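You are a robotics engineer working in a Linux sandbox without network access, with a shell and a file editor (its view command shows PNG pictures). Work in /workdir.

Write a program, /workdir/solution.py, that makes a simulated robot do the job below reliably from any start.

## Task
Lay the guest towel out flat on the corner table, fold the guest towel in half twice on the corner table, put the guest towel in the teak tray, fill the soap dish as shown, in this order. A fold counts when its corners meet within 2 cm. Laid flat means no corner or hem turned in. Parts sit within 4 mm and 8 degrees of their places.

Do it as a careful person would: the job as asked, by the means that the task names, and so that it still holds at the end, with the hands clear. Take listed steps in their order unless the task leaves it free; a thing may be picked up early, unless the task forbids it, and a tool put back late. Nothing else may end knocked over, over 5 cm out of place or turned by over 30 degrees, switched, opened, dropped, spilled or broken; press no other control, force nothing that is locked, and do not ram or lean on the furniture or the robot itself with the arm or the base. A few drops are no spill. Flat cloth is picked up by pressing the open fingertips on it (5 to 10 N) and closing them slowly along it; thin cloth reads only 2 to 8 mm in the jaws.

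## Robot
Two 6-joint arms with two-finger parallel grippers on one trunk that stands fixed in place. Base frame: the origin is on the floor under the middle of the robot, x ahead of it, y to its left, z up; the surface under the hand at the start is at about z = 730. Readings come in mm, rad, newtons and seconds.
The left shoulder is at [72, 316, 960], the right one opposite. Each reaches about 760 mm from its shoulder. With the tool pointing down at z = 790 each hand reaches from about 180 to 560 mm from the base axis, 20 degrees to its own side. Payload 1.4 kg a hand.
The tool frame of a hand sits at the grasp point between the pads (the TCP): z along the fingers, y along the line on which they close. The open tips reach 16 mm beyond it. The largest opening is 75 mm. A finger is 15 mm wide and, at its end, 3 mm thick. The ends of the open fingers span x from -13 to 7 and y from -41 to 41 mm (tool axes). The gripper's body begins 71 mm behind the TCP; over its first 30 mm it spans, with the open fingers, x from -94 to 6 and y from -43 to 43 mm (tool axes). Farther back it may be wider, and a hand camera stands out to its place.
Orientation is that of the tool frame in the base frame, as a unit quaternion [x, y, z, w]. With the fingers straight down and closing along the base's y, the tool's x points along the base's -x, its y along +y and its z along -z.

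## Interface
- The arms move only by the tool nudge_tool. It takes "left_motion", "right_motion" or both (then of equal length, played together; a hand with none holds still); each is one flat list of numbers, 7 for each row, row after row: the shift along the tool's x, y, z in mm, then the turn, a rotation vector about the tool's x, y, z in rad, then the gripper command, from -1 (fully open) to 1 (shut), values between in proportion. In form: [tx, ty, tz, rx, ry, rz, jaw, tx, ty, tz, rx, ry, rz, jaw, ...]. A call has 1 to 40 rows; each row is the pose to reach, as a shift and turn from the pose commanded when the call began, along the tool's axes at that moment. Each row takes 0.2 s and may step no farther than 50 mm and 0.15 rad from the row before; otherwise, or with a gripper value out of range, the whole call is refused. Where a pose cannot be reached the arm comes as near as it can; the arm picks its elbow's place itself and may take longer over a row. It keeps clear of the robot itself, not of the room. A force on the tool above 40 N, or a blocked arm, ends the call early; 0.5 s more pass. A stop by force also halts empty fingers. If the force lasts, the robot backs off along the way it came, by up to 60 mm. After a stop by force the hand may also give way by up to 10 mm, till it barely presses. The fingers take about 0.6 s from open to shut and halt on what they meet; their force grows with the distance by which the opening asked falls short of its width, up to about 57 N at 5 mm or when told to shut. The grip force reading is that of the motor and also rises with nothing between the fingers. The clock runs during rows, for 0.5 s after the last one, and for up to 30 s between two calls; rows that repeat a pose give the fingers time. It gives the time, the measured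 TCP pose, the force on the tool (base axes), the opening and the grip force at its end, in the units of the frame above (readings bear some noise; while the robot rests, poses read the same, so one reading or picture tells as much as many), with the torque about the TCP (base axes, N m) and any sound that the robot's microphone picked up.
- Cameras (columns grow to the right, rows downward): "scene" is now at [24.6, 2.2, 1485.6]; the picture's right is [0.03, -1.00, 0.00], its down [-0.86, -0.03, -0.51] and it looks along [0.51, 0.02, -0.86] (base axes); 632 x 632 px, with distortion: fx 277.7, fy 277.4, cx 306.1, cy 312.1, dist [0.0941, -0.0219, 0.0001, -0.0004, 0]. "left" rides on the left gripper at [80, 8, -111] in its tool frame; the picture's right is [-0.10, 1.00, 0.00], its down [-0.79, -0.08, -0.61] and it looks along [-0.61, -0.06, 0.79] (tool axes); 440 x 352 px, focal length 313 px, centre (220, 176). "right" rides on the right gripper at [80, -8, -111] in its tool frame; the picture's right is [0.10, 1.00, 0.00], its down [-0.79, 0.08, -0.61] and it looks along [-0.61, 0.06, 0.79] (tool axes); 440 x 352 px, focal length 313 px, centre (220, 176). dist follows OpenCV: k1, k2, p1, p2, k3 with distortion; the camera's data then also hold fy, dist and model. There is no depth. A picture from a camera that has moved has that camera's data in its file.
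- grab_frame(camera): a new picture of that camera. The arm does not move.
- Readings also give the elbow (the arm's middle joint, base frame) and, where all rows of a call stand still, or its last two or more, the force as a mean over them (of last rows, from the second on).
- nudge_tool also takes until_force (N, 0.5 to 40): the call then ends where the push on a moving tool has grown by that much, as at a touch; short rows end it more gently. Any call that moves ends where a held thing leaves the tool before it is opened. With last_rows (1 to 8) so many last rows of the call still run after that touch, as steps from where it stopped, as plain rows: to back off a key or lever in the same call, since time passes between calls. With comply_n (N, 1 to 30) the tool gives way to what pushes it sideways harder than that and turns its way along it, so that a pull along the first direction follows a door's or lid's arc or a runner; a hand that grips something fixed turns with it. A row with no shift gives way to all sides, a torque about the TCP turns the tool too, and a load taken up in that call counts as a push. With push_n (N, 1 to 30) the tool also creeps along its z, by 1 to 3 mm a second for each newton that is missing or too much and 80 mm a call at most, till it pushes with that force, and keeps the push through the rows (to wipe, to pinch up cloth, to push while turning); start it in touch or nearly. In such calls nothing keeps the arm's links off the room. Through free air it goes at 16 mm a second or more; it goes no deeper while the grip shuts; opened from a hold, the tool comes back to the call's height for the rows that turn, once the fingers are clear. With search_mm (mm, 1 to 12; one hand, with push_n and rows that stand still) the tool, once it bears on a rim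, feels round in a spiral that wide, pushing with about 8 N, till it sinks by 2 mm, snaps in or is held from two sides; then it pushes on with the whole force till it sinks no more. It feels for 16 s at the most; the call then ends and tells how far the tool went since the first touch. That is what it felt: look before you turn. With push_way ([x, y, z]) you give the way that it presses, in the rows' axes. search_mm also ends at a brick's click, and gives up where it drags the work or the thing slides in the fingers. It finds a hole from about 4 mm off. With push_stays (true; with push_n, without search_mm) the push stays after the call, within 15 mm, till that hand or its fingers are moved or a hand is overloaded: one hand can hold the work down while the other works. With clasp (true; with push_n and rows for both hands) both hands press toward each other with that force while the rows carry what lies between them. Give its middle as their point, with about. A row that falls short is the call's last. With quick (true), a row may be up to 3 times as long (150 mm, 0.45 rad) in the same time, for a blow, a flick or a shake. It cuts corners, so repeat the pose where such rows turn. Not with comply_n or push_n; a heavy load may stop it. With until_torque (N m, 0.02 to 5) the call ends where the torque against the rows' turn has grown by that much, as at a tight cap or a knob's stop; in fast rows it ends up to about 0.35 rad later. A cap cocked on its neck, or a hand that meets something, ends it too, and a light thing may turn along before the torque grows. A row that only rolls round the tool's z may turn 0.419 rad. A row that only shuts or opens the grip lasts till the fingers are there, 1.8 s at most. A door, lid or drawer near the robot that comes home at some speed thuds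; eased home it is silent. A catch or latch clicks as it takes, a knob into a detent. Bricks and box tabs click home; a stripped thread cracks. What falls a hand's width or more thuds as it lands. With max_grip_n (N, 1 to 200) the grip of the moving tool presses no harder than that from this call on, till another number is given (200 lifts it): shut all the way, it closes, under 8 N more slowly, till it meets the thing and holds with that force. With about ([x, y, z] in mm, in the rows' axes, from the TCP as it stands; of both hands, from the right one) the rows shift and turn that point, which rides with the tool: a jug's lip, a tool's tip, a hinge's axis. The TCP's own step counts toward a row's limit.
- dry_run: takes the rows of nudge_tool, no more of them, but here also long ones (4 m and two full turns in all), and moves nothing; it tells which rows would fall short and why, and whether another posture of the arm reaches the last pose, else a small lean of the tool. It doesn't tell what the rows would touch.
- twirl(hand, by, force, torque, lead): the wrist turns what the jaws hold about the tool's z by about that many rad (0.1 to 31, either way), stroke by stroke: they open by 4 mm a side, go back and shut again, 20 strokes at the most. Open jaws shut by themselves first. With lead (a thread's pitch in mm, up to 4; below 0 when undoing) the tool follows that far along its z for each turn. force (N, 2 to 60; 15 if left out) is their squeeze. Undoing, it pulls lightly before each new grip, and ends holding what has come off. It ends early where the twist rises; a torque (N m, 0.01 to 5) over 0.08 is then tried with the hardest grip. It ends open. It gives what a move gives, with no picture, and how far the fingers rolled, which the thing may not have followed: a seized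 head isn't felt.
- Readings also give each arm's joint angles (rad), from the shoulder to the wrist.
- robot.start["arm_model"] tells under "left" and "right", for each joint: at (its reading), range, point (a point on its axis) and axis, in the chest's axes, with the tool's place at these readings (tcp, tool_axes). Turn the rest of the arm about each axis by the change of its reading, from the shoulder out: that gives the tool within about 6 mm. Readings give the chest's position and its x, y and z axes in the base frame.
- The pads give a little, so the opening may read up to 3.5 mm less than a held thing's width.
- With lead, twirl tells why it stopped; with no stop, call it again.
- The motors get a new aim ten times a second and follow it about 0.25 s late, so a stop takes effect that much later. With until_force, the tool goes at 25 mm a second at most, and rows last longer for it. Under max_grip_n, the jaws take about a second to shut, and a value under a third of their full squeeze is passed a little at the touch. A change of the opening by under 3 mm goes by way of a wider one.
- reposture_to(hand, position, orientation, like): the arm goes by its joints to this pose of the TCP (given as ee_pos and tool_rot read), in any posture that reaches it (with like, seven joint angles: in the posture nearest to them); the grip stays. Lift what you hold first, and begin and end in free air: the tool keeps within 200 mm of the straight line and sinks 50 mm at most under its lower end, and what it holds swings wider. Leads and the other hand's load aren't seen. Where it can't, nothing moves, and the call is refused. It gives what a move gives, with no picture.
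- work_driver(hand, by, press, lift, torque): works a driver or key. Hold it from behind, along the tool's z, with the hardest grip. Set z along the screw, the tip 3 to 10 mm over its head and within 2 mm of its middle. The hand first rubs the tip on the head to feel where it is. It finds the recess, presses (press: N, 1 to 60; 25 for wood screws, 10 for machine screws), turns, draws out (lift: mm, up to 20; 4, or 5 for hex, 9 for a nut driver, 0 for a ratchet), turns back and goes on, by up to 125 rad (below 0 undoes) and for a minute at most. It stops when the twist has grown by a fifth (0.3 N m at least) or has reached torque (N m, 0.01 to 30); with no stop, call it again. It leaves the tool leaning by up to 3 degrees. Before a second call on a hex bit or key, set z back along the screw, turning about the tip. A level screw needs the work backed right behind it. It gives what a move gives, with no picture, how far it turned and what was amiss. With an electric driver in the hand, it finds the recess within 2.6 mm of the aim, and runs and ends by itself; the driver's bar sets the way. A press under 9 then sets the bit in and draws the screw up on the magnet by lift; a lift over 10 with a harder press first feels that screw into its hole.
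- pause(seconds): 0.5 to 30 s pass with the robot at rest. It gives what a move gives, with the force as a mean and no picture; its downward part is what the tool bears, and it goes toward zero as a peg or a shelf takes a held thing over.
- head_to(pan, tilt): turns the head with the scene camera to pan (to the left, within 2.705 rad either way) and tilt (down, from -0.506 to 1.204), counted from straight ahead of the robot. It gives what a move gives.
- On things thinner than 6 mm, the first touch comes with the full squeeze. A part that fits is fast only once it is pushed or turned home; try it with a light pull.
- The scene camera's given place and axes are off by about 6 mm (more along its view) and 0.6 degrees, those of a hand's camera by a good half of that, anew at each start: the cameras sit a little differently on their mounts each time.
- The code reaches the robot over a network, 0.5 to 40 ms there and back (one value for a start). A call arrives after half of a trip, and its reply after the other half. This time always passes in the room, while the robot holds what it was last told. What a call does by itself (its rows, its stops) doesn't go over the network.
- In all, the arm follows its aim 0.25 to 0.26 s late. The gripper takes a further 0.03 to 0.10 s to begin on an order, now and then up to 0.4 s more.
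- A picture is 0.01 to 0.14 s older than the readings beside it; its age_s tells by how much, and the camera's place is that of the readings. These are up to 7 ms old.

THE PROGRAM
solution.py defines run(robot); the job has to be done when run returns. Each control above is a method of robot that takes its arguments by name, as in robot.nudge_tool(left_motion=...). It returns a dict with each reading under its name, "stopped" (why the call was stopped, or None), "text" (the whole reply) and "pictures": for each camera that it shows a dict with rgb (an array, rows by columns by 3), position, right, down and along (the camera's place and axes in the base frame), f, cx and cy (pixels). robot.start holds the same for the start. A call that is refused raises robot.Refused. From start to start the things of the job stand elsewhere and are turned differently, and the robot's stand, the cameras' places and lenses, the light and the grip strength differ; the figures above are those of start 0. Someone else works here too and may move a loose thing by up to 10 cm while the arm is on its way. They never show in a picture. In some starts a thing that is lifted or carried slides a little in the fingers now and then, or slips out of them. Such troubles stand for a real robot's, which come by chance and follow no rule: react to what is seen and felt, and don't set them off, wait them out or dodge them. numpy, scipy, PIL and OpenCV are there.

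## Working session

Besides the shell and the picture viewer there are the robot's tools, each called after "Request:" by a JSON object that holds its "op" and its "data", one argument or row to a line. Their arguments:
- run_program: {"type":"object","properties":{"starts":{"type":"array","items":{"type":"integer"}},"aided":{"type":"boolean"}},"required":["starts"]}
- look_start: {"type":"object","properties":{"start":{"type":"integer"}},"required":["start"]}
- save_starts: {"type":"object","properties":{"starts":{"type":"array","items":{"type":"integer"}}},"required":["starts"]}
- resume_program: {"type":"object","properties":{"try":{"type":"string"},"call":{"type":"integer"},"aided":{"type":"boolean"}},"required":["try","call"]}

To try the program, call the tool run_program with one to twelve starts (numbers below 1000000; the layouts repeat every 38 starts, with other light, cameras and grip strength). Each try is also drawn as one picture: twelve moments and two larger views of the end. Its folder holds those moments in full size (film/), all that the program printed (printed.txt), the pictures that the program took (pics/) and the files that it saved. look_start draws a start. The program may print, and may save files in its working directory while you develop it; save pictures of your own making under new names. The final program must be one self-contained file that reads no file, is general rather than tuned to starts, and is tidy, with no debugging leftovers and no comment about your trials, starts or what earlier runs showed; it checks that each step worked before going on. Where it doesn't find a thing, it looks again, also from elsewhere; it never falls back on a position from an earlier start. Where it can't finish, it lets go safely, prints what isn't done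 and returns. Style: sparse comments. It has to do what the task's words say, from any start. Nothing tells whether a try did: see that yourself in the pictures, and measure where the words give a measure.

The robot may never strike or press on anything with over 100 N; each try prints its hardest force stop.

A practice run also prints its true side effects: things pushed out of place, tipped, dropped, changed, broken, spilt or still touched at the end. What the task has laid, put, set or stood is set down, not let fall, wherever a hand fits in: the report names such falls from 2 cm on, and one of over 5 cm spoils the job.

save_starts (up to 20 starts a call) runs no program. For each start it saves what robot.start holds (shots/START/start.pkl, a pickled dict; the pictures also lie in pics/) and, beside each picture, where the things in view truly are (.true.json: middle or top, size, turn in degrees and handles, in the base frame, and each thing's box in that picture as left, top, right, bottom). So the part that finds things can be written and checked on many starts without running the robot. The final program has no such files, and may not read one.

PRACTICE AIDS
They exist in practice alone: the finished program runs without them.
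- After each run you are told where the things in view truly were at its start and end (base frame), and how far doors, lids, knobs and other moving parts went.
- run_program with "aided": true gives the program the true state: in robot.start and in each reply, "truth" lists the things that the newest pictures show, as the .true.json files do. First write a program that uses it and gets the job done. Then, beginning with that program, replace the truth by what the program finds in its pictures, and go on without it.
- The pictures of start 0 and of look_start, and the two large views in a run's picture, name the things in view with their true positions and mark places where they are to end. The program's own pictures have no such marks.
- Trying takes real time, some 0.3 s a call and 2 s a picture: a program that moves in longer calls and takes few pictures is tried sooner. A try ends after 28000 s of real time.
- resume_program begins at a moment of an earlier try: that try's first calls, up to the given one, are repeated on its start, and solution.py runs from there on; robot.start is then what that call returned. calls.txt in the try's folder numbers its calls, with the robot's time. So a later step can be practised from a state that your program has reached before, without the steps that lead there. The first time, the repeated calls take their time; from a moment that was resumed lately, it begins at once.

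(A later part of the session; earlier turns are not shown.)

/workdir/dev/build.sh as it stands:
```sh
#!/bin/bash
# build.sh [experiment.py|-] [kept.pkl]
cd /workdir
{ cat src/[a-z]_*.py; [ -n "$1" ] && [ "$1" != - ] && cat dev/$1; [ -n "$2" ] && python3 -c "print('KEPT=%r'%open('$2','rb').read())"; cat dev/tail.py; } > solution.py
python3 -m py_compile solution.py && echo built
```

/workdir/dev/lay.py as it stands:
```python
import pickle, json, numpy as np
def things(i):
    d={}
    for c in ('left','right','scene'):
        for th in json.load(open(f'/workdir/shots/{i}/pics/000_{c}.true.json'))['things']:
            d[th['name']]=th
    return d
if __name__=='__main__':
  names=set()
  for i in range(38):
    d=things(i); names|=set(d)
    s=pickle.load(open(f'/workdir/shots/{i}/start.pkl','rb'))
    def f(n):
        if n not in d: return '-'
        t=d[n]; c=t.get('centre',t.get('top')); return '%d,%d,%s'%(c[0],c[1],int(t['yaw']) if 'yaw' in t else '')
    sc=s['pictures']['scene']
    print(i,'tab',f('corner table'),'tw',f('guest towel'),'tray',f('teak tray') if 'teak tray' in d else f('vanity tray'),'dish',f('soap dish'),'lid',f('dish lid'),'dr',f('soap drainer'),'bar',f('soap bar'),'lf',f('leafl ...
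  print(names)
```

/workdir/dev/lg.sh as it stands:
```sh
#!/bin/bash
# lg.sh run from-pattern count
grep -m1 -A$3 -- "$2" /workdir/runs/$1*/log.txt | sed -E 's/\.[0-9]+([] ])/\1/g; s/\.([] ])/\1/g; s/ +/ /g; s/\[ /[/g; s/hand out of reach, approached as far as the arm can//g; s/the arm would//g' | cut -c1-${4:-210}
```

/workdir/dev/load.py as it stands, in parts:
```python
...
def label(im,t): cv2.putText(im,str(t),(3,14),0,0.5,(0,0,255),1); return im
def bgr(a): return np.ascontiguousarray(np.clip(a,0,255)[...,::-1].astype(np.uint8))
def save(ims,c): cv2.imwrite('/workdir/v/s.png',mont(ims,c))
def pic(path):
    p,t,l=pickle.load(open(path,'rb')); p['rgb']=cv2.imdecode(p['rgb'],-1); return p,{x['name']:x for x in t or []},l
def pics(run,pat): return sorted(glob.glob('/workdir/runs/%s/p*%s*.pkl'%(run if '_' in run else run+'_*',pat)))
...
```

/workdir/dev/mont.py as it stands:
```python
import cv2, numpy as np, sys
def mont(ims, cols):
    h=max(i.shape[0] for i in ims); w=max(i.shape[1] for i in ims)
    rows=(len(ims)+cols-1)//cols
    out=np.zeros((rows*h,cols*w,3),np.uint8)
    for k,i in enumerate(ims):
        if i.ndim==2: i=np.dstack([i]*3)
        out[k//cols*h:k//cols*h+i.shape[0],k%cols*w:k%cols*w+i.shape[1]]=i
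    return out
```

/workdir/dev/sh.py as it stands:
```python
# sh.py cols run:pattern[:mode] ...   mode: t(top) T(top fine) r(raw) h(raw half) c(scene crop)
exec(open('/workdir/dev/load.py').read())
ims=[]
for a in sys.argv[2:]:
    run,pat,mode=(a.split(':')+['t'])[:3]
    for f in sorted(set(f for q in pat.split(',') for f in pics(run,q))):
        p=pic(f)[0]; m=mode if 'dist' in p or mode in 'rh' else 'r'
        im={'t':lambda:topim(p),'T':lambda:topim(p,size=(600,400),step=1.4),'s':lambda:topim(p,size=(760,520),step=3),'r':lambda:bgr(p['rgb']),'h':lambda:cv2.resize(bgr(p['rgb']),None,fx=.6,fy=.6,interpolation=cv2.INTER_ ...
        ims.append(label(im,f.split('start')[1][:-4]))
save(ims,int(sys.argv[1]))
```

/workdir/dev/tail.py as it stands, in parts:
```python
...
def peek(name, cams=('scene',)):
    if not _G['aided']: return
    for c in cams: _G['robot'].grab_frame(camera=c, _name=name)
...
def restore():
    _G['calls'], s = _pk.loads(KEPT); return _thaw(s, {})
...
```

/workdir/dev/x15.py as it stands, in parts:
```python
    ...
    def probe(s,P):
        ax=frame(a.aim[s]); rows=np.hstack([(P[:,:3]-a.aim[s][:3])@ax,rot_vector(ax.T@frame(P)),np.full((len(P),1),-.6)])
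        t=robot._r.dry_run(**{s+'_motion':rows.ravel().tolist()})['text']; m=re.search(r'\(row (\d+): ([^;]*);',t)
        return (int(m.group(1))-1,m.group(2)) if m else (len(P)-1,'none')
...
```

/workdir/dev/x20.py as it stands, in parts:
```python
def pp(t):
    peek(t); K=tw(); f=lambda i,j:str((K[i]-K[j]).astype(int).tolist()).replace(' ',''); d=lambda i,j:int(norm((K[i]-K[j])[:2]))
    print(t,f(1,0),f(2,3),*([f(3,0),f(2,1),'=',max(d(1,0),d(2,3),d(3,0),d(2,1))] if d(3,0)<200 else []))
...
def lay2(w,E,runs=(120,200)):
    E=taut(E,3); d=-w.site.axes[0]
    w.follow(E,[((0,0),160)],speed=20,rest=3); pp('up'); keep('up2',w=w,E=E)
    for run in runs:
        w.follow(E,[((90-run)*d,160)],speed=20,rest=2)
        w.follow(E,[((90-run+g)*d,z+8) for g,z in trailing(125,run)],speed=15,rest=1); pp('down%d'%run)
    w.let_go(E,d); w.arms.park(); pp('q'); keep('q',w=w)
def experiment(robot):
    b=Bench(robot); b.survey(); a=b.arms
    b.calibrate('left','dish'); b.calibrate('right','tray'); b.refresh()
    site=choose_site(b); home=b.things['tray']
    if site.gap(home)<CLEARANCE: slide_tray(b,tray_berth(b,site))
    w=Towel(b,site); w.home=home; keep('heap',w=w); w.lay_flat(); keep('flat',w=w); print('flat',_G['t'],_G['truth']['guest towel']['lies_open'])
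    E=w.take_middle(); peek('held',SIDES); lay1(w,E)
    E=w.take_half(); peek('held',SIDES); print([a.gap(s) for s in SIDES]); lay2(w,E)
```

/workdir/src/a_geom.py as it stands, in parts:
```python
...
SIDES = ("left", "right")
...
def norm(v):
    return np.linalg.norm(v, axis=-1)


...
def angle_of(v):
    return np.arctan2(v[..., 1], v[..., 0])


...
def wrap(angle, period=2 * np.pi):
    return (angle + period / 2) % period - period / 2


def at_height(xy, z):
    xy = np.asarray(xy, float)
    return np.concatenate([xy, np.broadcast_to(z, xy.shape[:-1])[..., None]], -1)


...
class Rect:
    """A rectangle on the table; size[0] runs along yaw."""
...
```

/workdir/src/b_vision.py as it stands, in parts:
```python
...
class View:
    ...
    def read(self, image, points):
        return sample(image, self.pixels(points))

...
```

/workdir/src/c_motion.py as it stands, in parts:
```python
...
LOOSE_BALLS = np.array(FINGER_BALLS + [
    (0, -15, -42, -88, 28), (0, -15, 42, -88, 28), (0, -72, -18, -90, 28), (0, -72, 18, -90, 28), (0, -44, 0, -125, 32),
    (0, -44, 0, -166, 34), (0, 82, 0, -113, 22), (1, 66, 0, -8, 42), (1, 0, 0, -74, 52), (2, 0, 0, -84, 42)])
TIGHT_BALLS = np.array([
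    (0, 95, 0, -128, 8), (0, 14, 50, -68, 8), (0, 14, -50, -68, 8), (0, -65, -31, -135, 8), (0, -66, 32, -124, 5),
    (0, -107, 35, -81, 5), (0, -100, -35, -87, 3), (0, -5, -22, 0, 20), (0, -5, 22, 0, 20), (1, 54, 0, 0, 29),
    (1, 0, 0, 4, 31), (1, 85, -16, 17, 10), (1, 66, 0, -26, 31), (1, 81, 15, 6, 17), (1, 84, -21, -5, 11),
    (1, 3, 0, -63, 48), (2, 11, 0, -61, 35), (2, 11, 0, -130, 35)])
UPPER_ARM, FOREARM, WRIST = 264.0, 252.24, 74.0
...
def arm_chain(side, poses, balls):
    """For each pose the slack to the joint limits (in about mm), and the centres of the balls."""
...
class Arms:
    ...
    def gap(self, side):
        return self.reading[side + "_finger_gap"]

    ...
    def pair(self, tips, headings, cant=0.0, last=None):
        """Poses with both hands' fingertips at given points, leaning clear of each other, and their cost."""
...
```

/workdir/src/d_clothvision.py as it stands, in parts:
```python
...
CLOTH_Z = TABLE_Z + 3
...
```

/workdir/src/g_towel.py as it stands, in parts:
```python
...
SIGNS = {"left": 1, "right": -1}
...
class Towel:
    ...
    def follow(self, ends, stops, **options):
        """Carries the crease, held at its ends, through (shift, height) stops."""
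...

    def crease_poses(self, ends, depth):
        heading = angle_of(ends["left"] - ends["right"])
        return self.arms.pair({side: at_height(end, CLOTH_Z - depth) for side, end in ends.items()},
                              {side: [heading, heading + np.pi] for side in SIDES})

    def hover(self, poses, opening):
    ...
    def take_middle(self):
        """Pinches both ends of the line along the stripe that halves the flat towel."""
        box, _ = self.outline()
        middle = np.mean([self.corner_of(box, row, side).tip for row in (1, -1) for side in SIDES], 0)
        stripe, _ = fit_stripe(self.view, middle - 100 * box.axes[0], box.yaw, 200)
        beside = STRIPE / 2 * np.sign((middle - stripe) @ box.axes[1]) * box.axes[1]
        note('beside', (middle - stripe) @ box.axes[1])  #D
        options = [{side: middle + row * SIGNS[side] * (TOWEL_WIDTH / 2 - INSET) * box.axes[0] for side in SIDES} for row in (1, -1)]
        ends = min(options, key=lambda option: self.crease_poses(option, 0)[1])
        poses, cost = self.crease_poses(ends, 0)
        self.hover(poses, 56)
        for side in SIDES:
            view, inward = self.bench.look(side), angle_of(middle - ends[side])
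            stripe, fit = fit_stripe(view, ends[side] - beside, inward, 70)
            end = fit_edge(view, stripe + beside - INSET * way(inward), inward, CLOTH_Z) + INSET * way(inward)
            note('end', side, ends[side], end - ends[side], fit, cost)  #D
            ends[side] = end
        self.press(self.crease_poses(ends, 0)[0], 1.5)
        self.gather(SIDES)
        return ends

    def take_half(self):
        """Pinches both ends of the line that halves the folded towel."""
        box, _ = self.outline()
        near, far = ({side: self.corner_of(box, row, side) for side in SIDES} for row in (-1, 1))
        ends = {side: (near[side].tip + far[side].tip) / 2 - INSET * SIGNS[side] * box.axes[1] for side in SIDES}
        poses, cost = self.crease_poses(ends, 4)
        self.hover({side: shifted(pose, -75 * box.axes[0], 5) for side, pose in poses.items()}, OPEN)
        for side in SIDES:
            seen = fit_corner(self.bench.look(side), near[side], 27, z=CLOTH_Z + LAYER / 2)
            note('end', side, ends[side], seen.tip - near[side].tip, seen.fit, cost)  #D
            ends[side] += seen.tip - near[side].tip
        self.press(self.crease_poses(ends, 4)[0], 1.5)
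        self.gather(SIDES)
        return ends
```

View /workdir/v/s.png

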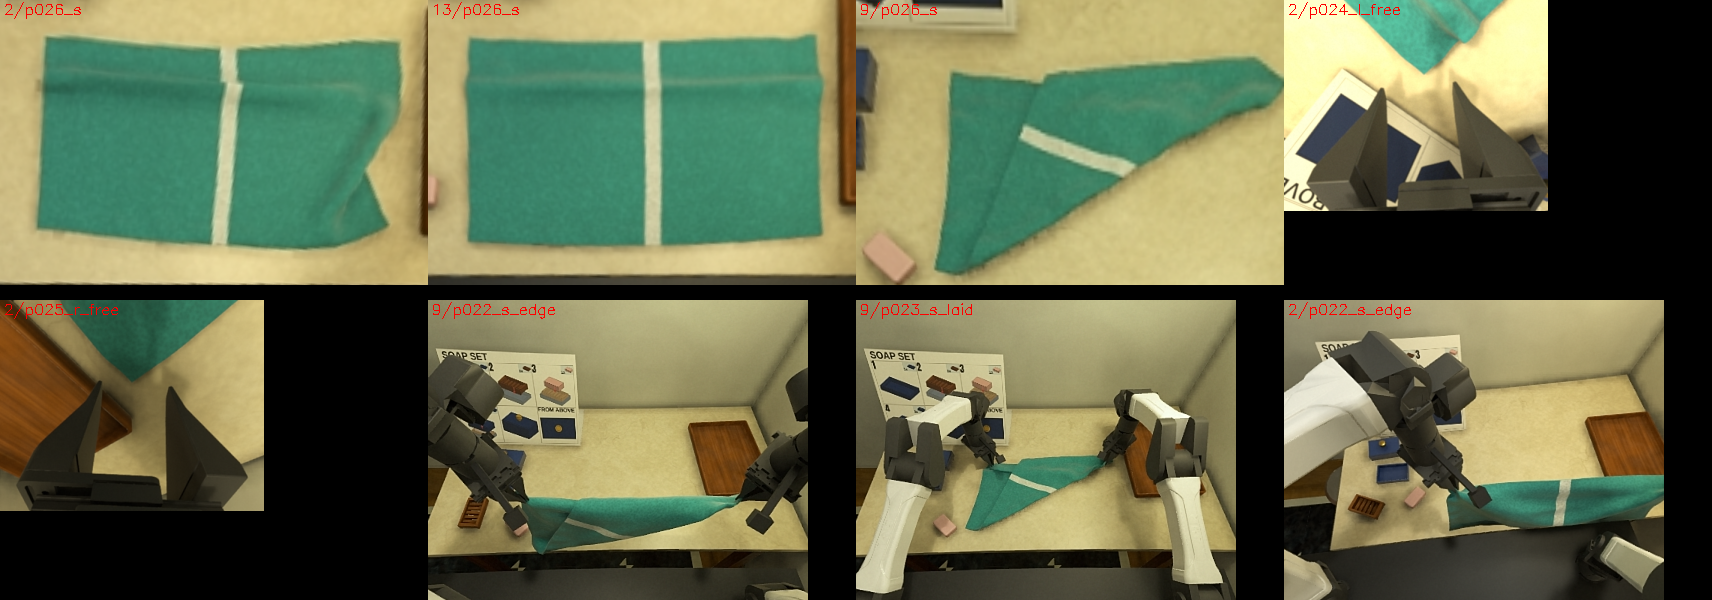

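```bash
cd /workdir/dev; cat > t_guard3.py <<'E'
exec(open('load.py').read())
import re
def G(P,B):
    A,C=[arm_chain(s,p[None],B)[1][0] for s,p in zip(SIDES,P)]; g=norm(A[:,None]-C)-B[:,4,None]-B[:,4]; i,j=np.unravel_index(g.argmin(),g.shape); return int(g.min()),int(i),int(j)
free=[];seen=set()
for f in sorted(glob.glob('../runs/0[3-9]*/log.txt')):
    for l in open(f):
        m=re.findall(r'[lr] n\d+ \[([^\]]*)\] \[([^\]]*)\]',l)
        if len(m)!=2: continue
        P=[np.r_[np.array(a.split(),float),np.radians(np.array(b.split(),float))] for a,b in m]; t,lo=G(P,TIGHT_BALLS),G(P,LOOSE_BALLS)
        if 'other arm' in l:
            k=(f,t[1:])
            if k not in seen: print(f[8:19],'blk' if 'blocked' in l else 'row',t,lo,[int(np.degrees(p[3])) for p in P],(P[0]-P[1])[:3].astype(int))
            seen.add(k)
        elif t[0]<25: free.append((t,lo[0],f[8:11]))
print(sorted(set(free))[:24])
E
python3 t_guard3.py
```

```text
033_start17 row (7, 0, 6) (7, 10, 6) [0, 0] [215 -20 -10]
033_start17 row (-21, 17, 12) (-15, 13, 11) [3, 1] [222 -17  11]
034_start17 row (-5, 6, 5) (5, 7, 6) [-138, 44] [106  95 -19]
034_start17 row (0, 5, 6) (11, 7, 6) [-136, 46] [112  94   0]
034_start17 row (17, 5, 5) (8, 7, 7) [-140, 35] [113 126  -5]
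035_start17 row (9, 17, 12) (25, 13, 11) [0, 0] [234   0  -8]
036_start17 row (-5, 17, 12) (-20, 13, 11) [0, 0] [237   4  24]
036_start17 row (6, 15, 12) (0, 12, 11) [0, 0] [249   9  28]
040_start17 row (-1, 0, 13) (-9, 10, 11) [0, 0] [191  92   1]
040_start17 row (3, 0, 11) (3, 10, 11) [0, 0] [186  81  -6]
043_start17 row (3, 14, 13) (-4, 11, 11) [-53, 82] [-60 228  -2]
044_start17 blk (0, 11, 13) (-20, 11, 11) [-67, 117] [-56 162   0]
045_start17 row (2, 17, 13) (-8, 13, 11) [0, 0] [217  47 -84]
045_start17 row (-1, 17, 12) (-10, 13, 11) [0, 0] [220  42 -87]
046_start17 row (13, 17, 12) (23, 13, 11) [0, 0] [237  10   0]
046_start17 row (17, 0, 5) (27, 13, 11) [0, 0] [239  11  -1]
049_start15 row (45, 0, 0) (41, 10, 10) [-171, 9] [-260  -47   -1]
049_start25 row (68, 12, 17) (53, 10, 10) [-177, 3] [-243  -10   -1]
049_start26 row (19, 5, 0) (30, 7, 10) [-13, -1] [-246   13    0]
049_start26 row (34, 11, 17) (41, 11, 13) [-14, 0] [-251    2    1]
049_start26 blk (1, 4, 0) (-30, 7, 10) [-70, -77] [-25  82   5]
049_start8/ blk (33, 12, 17) (45, 11, 13) [0, 0] [-250   51    0]
049_start8/ row (40, 11, 17) (52, 11, 13) [-14, 1] [-255   16    5]
049_start8/ row (13, 9, 0) (-23, 6, 10) [-54, -56] [-57  76 -14]
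[((-9, 0, 5), 5, '045'), ((-7, 0, 5), 7, '045'), ((-3, 4, 0), -34, '049'), ((-3, 14, 9), -24, '044'), ((-1, 4, 0), -31, '049'), ((-1, 5, 6), 10, '034'), ((0, 0, 13), -5, '040'), ((0, 0, 13), -4, '040'), ((0, 0, 13), -3, '040'), ((0, 5, 6), 11, '034'), ((0, 5, 6), 12, '034'), ((0, 6, 5), 13, '034'), ((0, 14, 9), -21, '044'), ((0, 14, 12), -20, '044'), ((1, 0, 5), 3, '045'), ((1, 5, 6), -11, '044'), ((1, 5, 6), 12, '034'), ((2, 4, 0), -29, '049'), ((2, 6, 5), 11, '034'), ((2, 6, 5), 15, '034'), ((3, 5, 6), 14, '046'), ((3, 6, 5), 15, '046'), ((3, 11, 13), -17, '044'), ((4, 6, 5), 12, '034')]
```

```bash
cd /workdir/dev; cat > t_guard4.py <<'E'
exec(open('load.py').read())
import re
H=[];Fr=[]
for f in sorted(glob.glob('../runs/0[3-9]*/log.txt')):
    for l in open(f):
        m=re.findall(r'[lr] n\d+ \[([^\]]*)\] \[([^\]]*)\]',l)
        if len(m)==2: (H if 'other arm' in l else Fr).append([np.r_[np.array(a.split(),float),np.radians(np.array(b.split(),float))] for a,b in m])
D=sum([pickle.load(open(f,'rb')) for f in glob.glob('../runs/048*/probe.pkl')],[])
DH=[(d[0][d[2]]/2+d[0][d[2]-1]/2,d[1][d[2]]/2+d[1][d[2]-1]/2) for d in D if 'other' in d[3] and d[2]>0]; DF=[(d[0][k],d[1][k]) for d in D for k in range(d[2]-1,max(d[2]-9,0),-4)]
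def gp(X,B):
    X=np.array(X); A,C=[arm_chain(s,X[:,i],B)[1] for i,s in enumerate(SIDES)]; return (norm(A[:,:,None]-C[:,None])-B[:,4,None]-B[:,4]).min((1,2))
for x in (-40,-20,0,20,40,60):
  for r in (32,40,48):
    B=np.vstack([TIGHT_BALLS[:-1],[(2,int(x*min(1,-z/130)),0,z,r) for z in (-95,-130,-165,-200,-240)]])
    print(x,r,'real hit',np.percentile(gp(H,B),[50,80,100]).astype(int),'free',np.percentile(gp(Fr,B),[0,2]).astype(int),'dry hit',np.percentile(gp(DH,B),[0,3,99]).astype(int),'free',np.percentile(gp(DF,B),[0,1]).astype(int))
E
python3 t_guard4.py
```

```text
-40 32 real hit [ 1 10 47] free [-22 -14] dry hit [-39  -6  12] free [-40 -13]
-40 40 real hit [-1  7 39] free [-30 -22] dry hit [-47  -9  12] free [-48 -20]
-40 48 real hit [-7  2 31] free [-38 -30] dry hit [-55 -17  12] free [-56 -28]
-20 32 real hit [ 2 17 42] free [-10  -1] dry hit [-25  -6  12] free [-25  -7]
-20 40 real hit [ 0  9 34] free [-18  -7] dry hit [-33  -6  12] free [-33 -12]
-20 48 real hit [-1  3 26] free [-26 -15] dry hit [-41 -11  12] free [-41 -20]
0 32 real hit [ 9 24 36] free [-9  0] dry hit [-12  -5  13] free [-15  -5]
0 40 real hit [ 4 17 28] free [-9  0] dry hit [-20  -6  12] free [-20  -7]
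0 48 real hit [ 0 10 20] free [-14  -2] dry hit [-28  -9  12] free [-28 -12]
20 32 real hit [14 31 45] free [-9  0] dry hit [-9 -5 13] free [-15  -4]
20 40 real hit [ 9 23 41] free [-9  0] dry hit [-11  -5  13] free [-15  -5]
20 48 real hit [ 6 17 33] free [-9  0] dry hit [-19  -6  12] free [-19  -7]
40 32 real hit [16 38 48] free [-9  0] dry hit [-9 -5 13] free [-15  -4]
40 40 real hit [13 34 45] free [-9  0] dry hit [-9 -5 13] free [-15  -4]
40 48 real hit [ 8 26 44] free [-9  0] dry hit [-11  -5  13] free [-15  -4]
60 32 real hit [17 42 63] free [-9  0] dry hit [-9 -5 13] free [-15  -4]
60 40 real hit [17 40 55] free [-9  0] dry hit [-9 -5 13] free [-15  -4]
60 48 real hit [15 36 47] free [-9  0] dry hit [-9 -5 13] free [-15  -4]
```

```bash
cd /workdir; python3 - <<'E'
s=open('src/c_motion.py').read()
s=s.replace("(2, 11, 0, -61, 35), (2, 11, 0, -130, 35)])","(2, 11, 0, -61, 35), (2, 0, 0, -100, 42), *[(2, 0, 0, z, 48) for z in (-135, -170, -205, -240)]])").replace("    (0, 95, 0, -128, 8),","    (0, 95, 0, -128, 8), (0, 80, 0, -110, 18),")
open('src/c_motion.py','w').write(s)
s=open('src/g_towel.py').read()
s=s.replace('''    def crease_poses(self, ends, depth):
        heading = angle_of(ends["left"] - ends["right"])
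        return self.arms.pair({side: at_height(end, CLOTH_Z - depth) for side, end in ends.items()},
                              {side: [heading, heading + np.pi] for side in SIDES})
''','''    def crease_poses(self, ends, depth, last=None):
        heading = angle_of(ends["left"] - ends["right"])
        headings = {side: last[side][3] + wrap(heading - last[side][3], np.pi) if last else [heading, heading + np.pi] for side in SIDES}
        return self.arms.pair({side: at_height(end, CLOTH_Z - depth) for side, end in ends.items()}, headings, last=last)
''').replace("self.crease_poses(ends, 0)[0]","self.crease_poses(ends, 0, poses)[0]").replace("self.crease_poses(ends, 4)[0]","self.crease_poses(ends, 4, poses)[0]")
open('src/g_towel.py','w').write(s)
s=open('dev/x20.py').read()
open('dev/x21.py','w').write(s[:s.index('def experiment')]+'''def experiment(robot):
    w=restore()['w']; a=w.arms; w.site=Rect(w.site.centre,.26,w.site.size)
    E=w.take_half(); peek('held',SIDES); print([a.gap(s) for s in SIDES]); pp('held')
    m=(E['left']+E['right'])/2; r=norm(E['left']-m); w.follow(E,[((0,0),160)],speed=20); w.site=Rect(w.site.centre,0,w.site.size)
    lay2(w,{s:m+[0,SIGNS[s]*r] for s in SIDES},(120,200,150))
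''')
E
dev/build.sh x21.py runs/044_start17/keep_spun.pkl
```

```text
built
```

Request:
{"op": "resume_program", "data": {
  "try": "044_start17",
  "call": 98,
  "aided": true
}}

```text
start 17: the program ran to its end; ended at 285 s after 32 calls; force stops 0; side effects: none; picture: runs/050_start17/film.png
truly, at the start (base frame, mm): guest towel middle [376.0, 196.0, 753.0], its own corners [[378.0, 302.0, 733.0], [349.0, 139.0, 733.0], [409.0, 27.0, 733.0], [420.0, 320.0, 733.0]], 23% lying open; corner table top [495.0, 80.0, 730.0], turned -90.0 degrees; vanity tray top [439.0, -254.0, 736.0], turned -74.0 degrees; soap drainer middle [289.0, 532.0, 741.0], turned 136.0 degrees; soap bar middle [341.0, 408.0, 740.0], turned -4.0 degrees; dish lid middle [541.0, 511.0, 756.0], turned -94.0 degrees; soap dish middle [432.0, 470.0, 738.0], turned -90.0 degrees; teak tray middle [439.0, -254.0, 744.0], turned -74.0 degrees
truly, at the end (base frame, mm): guest towel middle [345.0, 51.0, 742.0], its own corners [[435.0, -53.0, 733.0], [329.0, -87.0, 733.0], [407.0, -82.0, 737.0], [404.0, -73.0, 734.0]], 30% lying open; corner table top [495.0, 80.0, 730.0], turned -90.0 degrees; vanity tray top [439.0, -362.0, 736.0], turned -91.0 degrees; soap drainer middle [289.0, 532.0, 741.0], turned 136.0 degrees; soap bar middle [341.0, 408.0, 740.0], turned -4.0 degrees; dish lid middle [541.0, 511.0, 756.0], turned -94.0 degrees
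[7.8, 11.1]
held [34,-2,11] [8,-13,1] [178,61,-1] [152,50,-11] = 188
up [-22,-31,81] [6,-11,3] [24,-13,37] [52,7,-41] = 52
down120 [-65,-34,0] [0,-10,2] [29,-19,7] [94,5,9] = 94
down200 [-111,-37,0] [1,-9,3] [-29,-20,1] [83,8,4] = 117
down150 [-106,-38,0] [3,-8,3] [-30,-22,1] [79,8,4] = 112
q [-106,-34,0] [3,-9,3] [-31,-20,1] [78,5,4] = 111
calls 130 sim 285.1 real 652
```

```bash
cd /workdir; dev/lg.sh 050 outline 16 170; python3 dev/sh.py 4 050:001,_q:T 050:l_held,r_held:r
```

```text
# outline [381 35 ] 15 [313 243] dent 28.55
100 t194 l n24 [285 170 785] [-72 -1 -7] F [-1 2 1] g 74 r n24 [341 -146 781] [-72 -3 8] F [0 0 2] g 74.0
# gap 25.74
101 t196 l n7 [284 107 782] [-72 -1 -7] F [0 2 0] g 74 r n7 [343 -83 783] [-72 -3 8] F [-1 0 1] g 74.0
102 pic p002_l
# end left [356 118] [6 2 ] 0 0.09
103 pic p003_r
# end right [414 -54] [0 2] 0 0.09
# gap 25.74
104 t200 l n13 [362 123 762] [-73 -1 -7] F [-1 0 0] g 74 r n13 [410 -54 762] [-73 -4 10] F [-2 -1 2] g 74.0
105 t200 l n1 [363 122 761] [-73 -1 -7] F [-2 1 1] g 74 r n1 [415 -54 760] [-74 -4 11] F [-1 2 -1] g 74.0
106 t202 l n7 [363 121 749] [-73 -1 -7] F [-3 3 15] g 74 r n7 [418 -47 752 ] [-73 -5 14] F [-2 -3 10] g 74.2
107 pic p004_l_press
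108 pic p005_r_press
109 t219 l n15 [372 117 749] [-73 1 -7] F [0 -1 8] g 7 r n15 [427 -42 751] [-73 -3 15] F [0 0 5] g 11.1
110 t221 l n6 [365 120 777] [-74 0 -7] F [0 0 -1] g 7 r n6 [419 -51 777] [-73 -4 12] F [0 1 -1] g 11.1
111 pic p006_l_held
```

View /workdir/v/s.png

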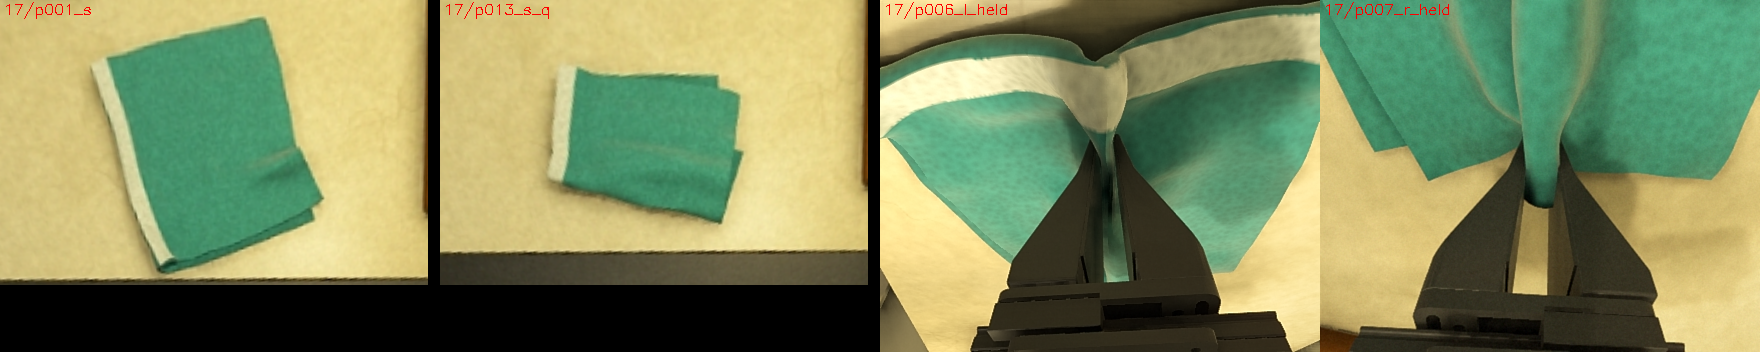

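```bash
cd /workdir/dev; grep -h "# end" ../runs/049_start{15,25,26,8}/log.txt | cut -c1-80; grep -h "# calib left\|# pinch" ../runs/049_start{15,26}/log.txt | cut -c1-100; python3 - <<'E'
exec(open('load.py').read())
ims=[]
for r in (15,25,26):
    F=pics('049_start%d'%r,'[0-9]'); k=[i for i,f in enumerate(F) if 'held' in f][0]
    for f in F[k-2:k+2]: ims.append(label(bgr(pic(f)[0]['rgb'][10:230,70:370]),f.split('start')[1][:-4]))
save(ims,4)
E
```

```text
# end left [ 310.1 -105.7] [-18.6 -33.1] 0.79 0.12
# end right [559.9 -94.8] [ 5.  -0.2] 0.67 0.12
# end left [435.4  82.3] [  0. -25.] 0.62 0.03
# end right [ 455.7 -273.2] [ 2. -2.] 0.85 0.03
# end left [319.8   3.1] [-11.6  -9.6] 1.0 0.41
# end right [569.8  -0.1] [-11.4   5.8] 0.7 0.41
# end left [455.5  34.3] [-9.  -4.5] 0.6 0.45
# end right [465.1 -32.4] [-29.  -7.] 0.44 0.45
# end left [301.3 -98. ] [-10.4 -22.5] 0.81 0.13
# end right [ 551.2 -101.9] [-9.1 -4. ] 0.7 0.13
# end left [425.1 -94. ] [-24.  -26.5] 0.3 0.41
# end right [ 441.1 -168.1] [-22.  -11.8] 0.72 0.41
# end left [ 326.5 -142.6] [-12.5  -4.9] 0.78 0.09
# end right [ 576.5 -142.1] [-6.   1.5] 0.73 0.09
# end left [ 456.8 -157.8] [-21.  -16.2] 0.3 0.92
# end right [ 448.  -197.1] [ 23. -27.] 0.19 0.92
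# calib left [-2.3  2.8 -1.5] 0.69 [14.7 -2.4  2.9] [-4.5 -0.2]
# calib left [-2.3  2.8 -1.5] 0.7 [13.8  0.2  3.3] [-4.3 -0.4]
# calib left [-2.3  2.8 -1.5] 0.71 [13.4 -0.8  3.6] [-4.3 -0.4]
# pinch right [ 408.7 -198.7] seen [ 5.2 -3. ] fit 0.90 [-119.1   88.2   60.2    0.     0. ]
# pinch left [393.2 -67.1] seen [  4. -18.] fit 1.00 [83.6 87.9 68.6 -1.7 -4.3]
# pinch left [478.2  37.7] seen [  9.5 -20. ] fit 0.81 [16.  95.  16.8  0.   0. ]
# calib left [-0.2 -0.1  2. ] 0.67 [-7.7  0.2 -0.5] [-2.6 -0.7]
# calib left [-0.2 -0.1  2. ] 0.74 [-7.2  1.9 -0. ] [-2.5 -0.8]
# calib left [-0.2 -0.1  2. ] 0.74 [-6.5  2.6 -0.1] [-2.6 -0.6]
# pinch right [ 380.1 -164.6] seen [-3.  -9.5] fit 0.90 [-119.5   88.8   56.2    0.     0. ]
# pinch left [338.1 -58.4] seen [-18.8 -25.5] fit 0.67 [106.5  88.2 -78.5   0.   -0. ]
# pinch left [464.6  44.9] seen [-3.8 -8. ] fit 0.93 [21.7 93.3 16.   0.   0. ]
```

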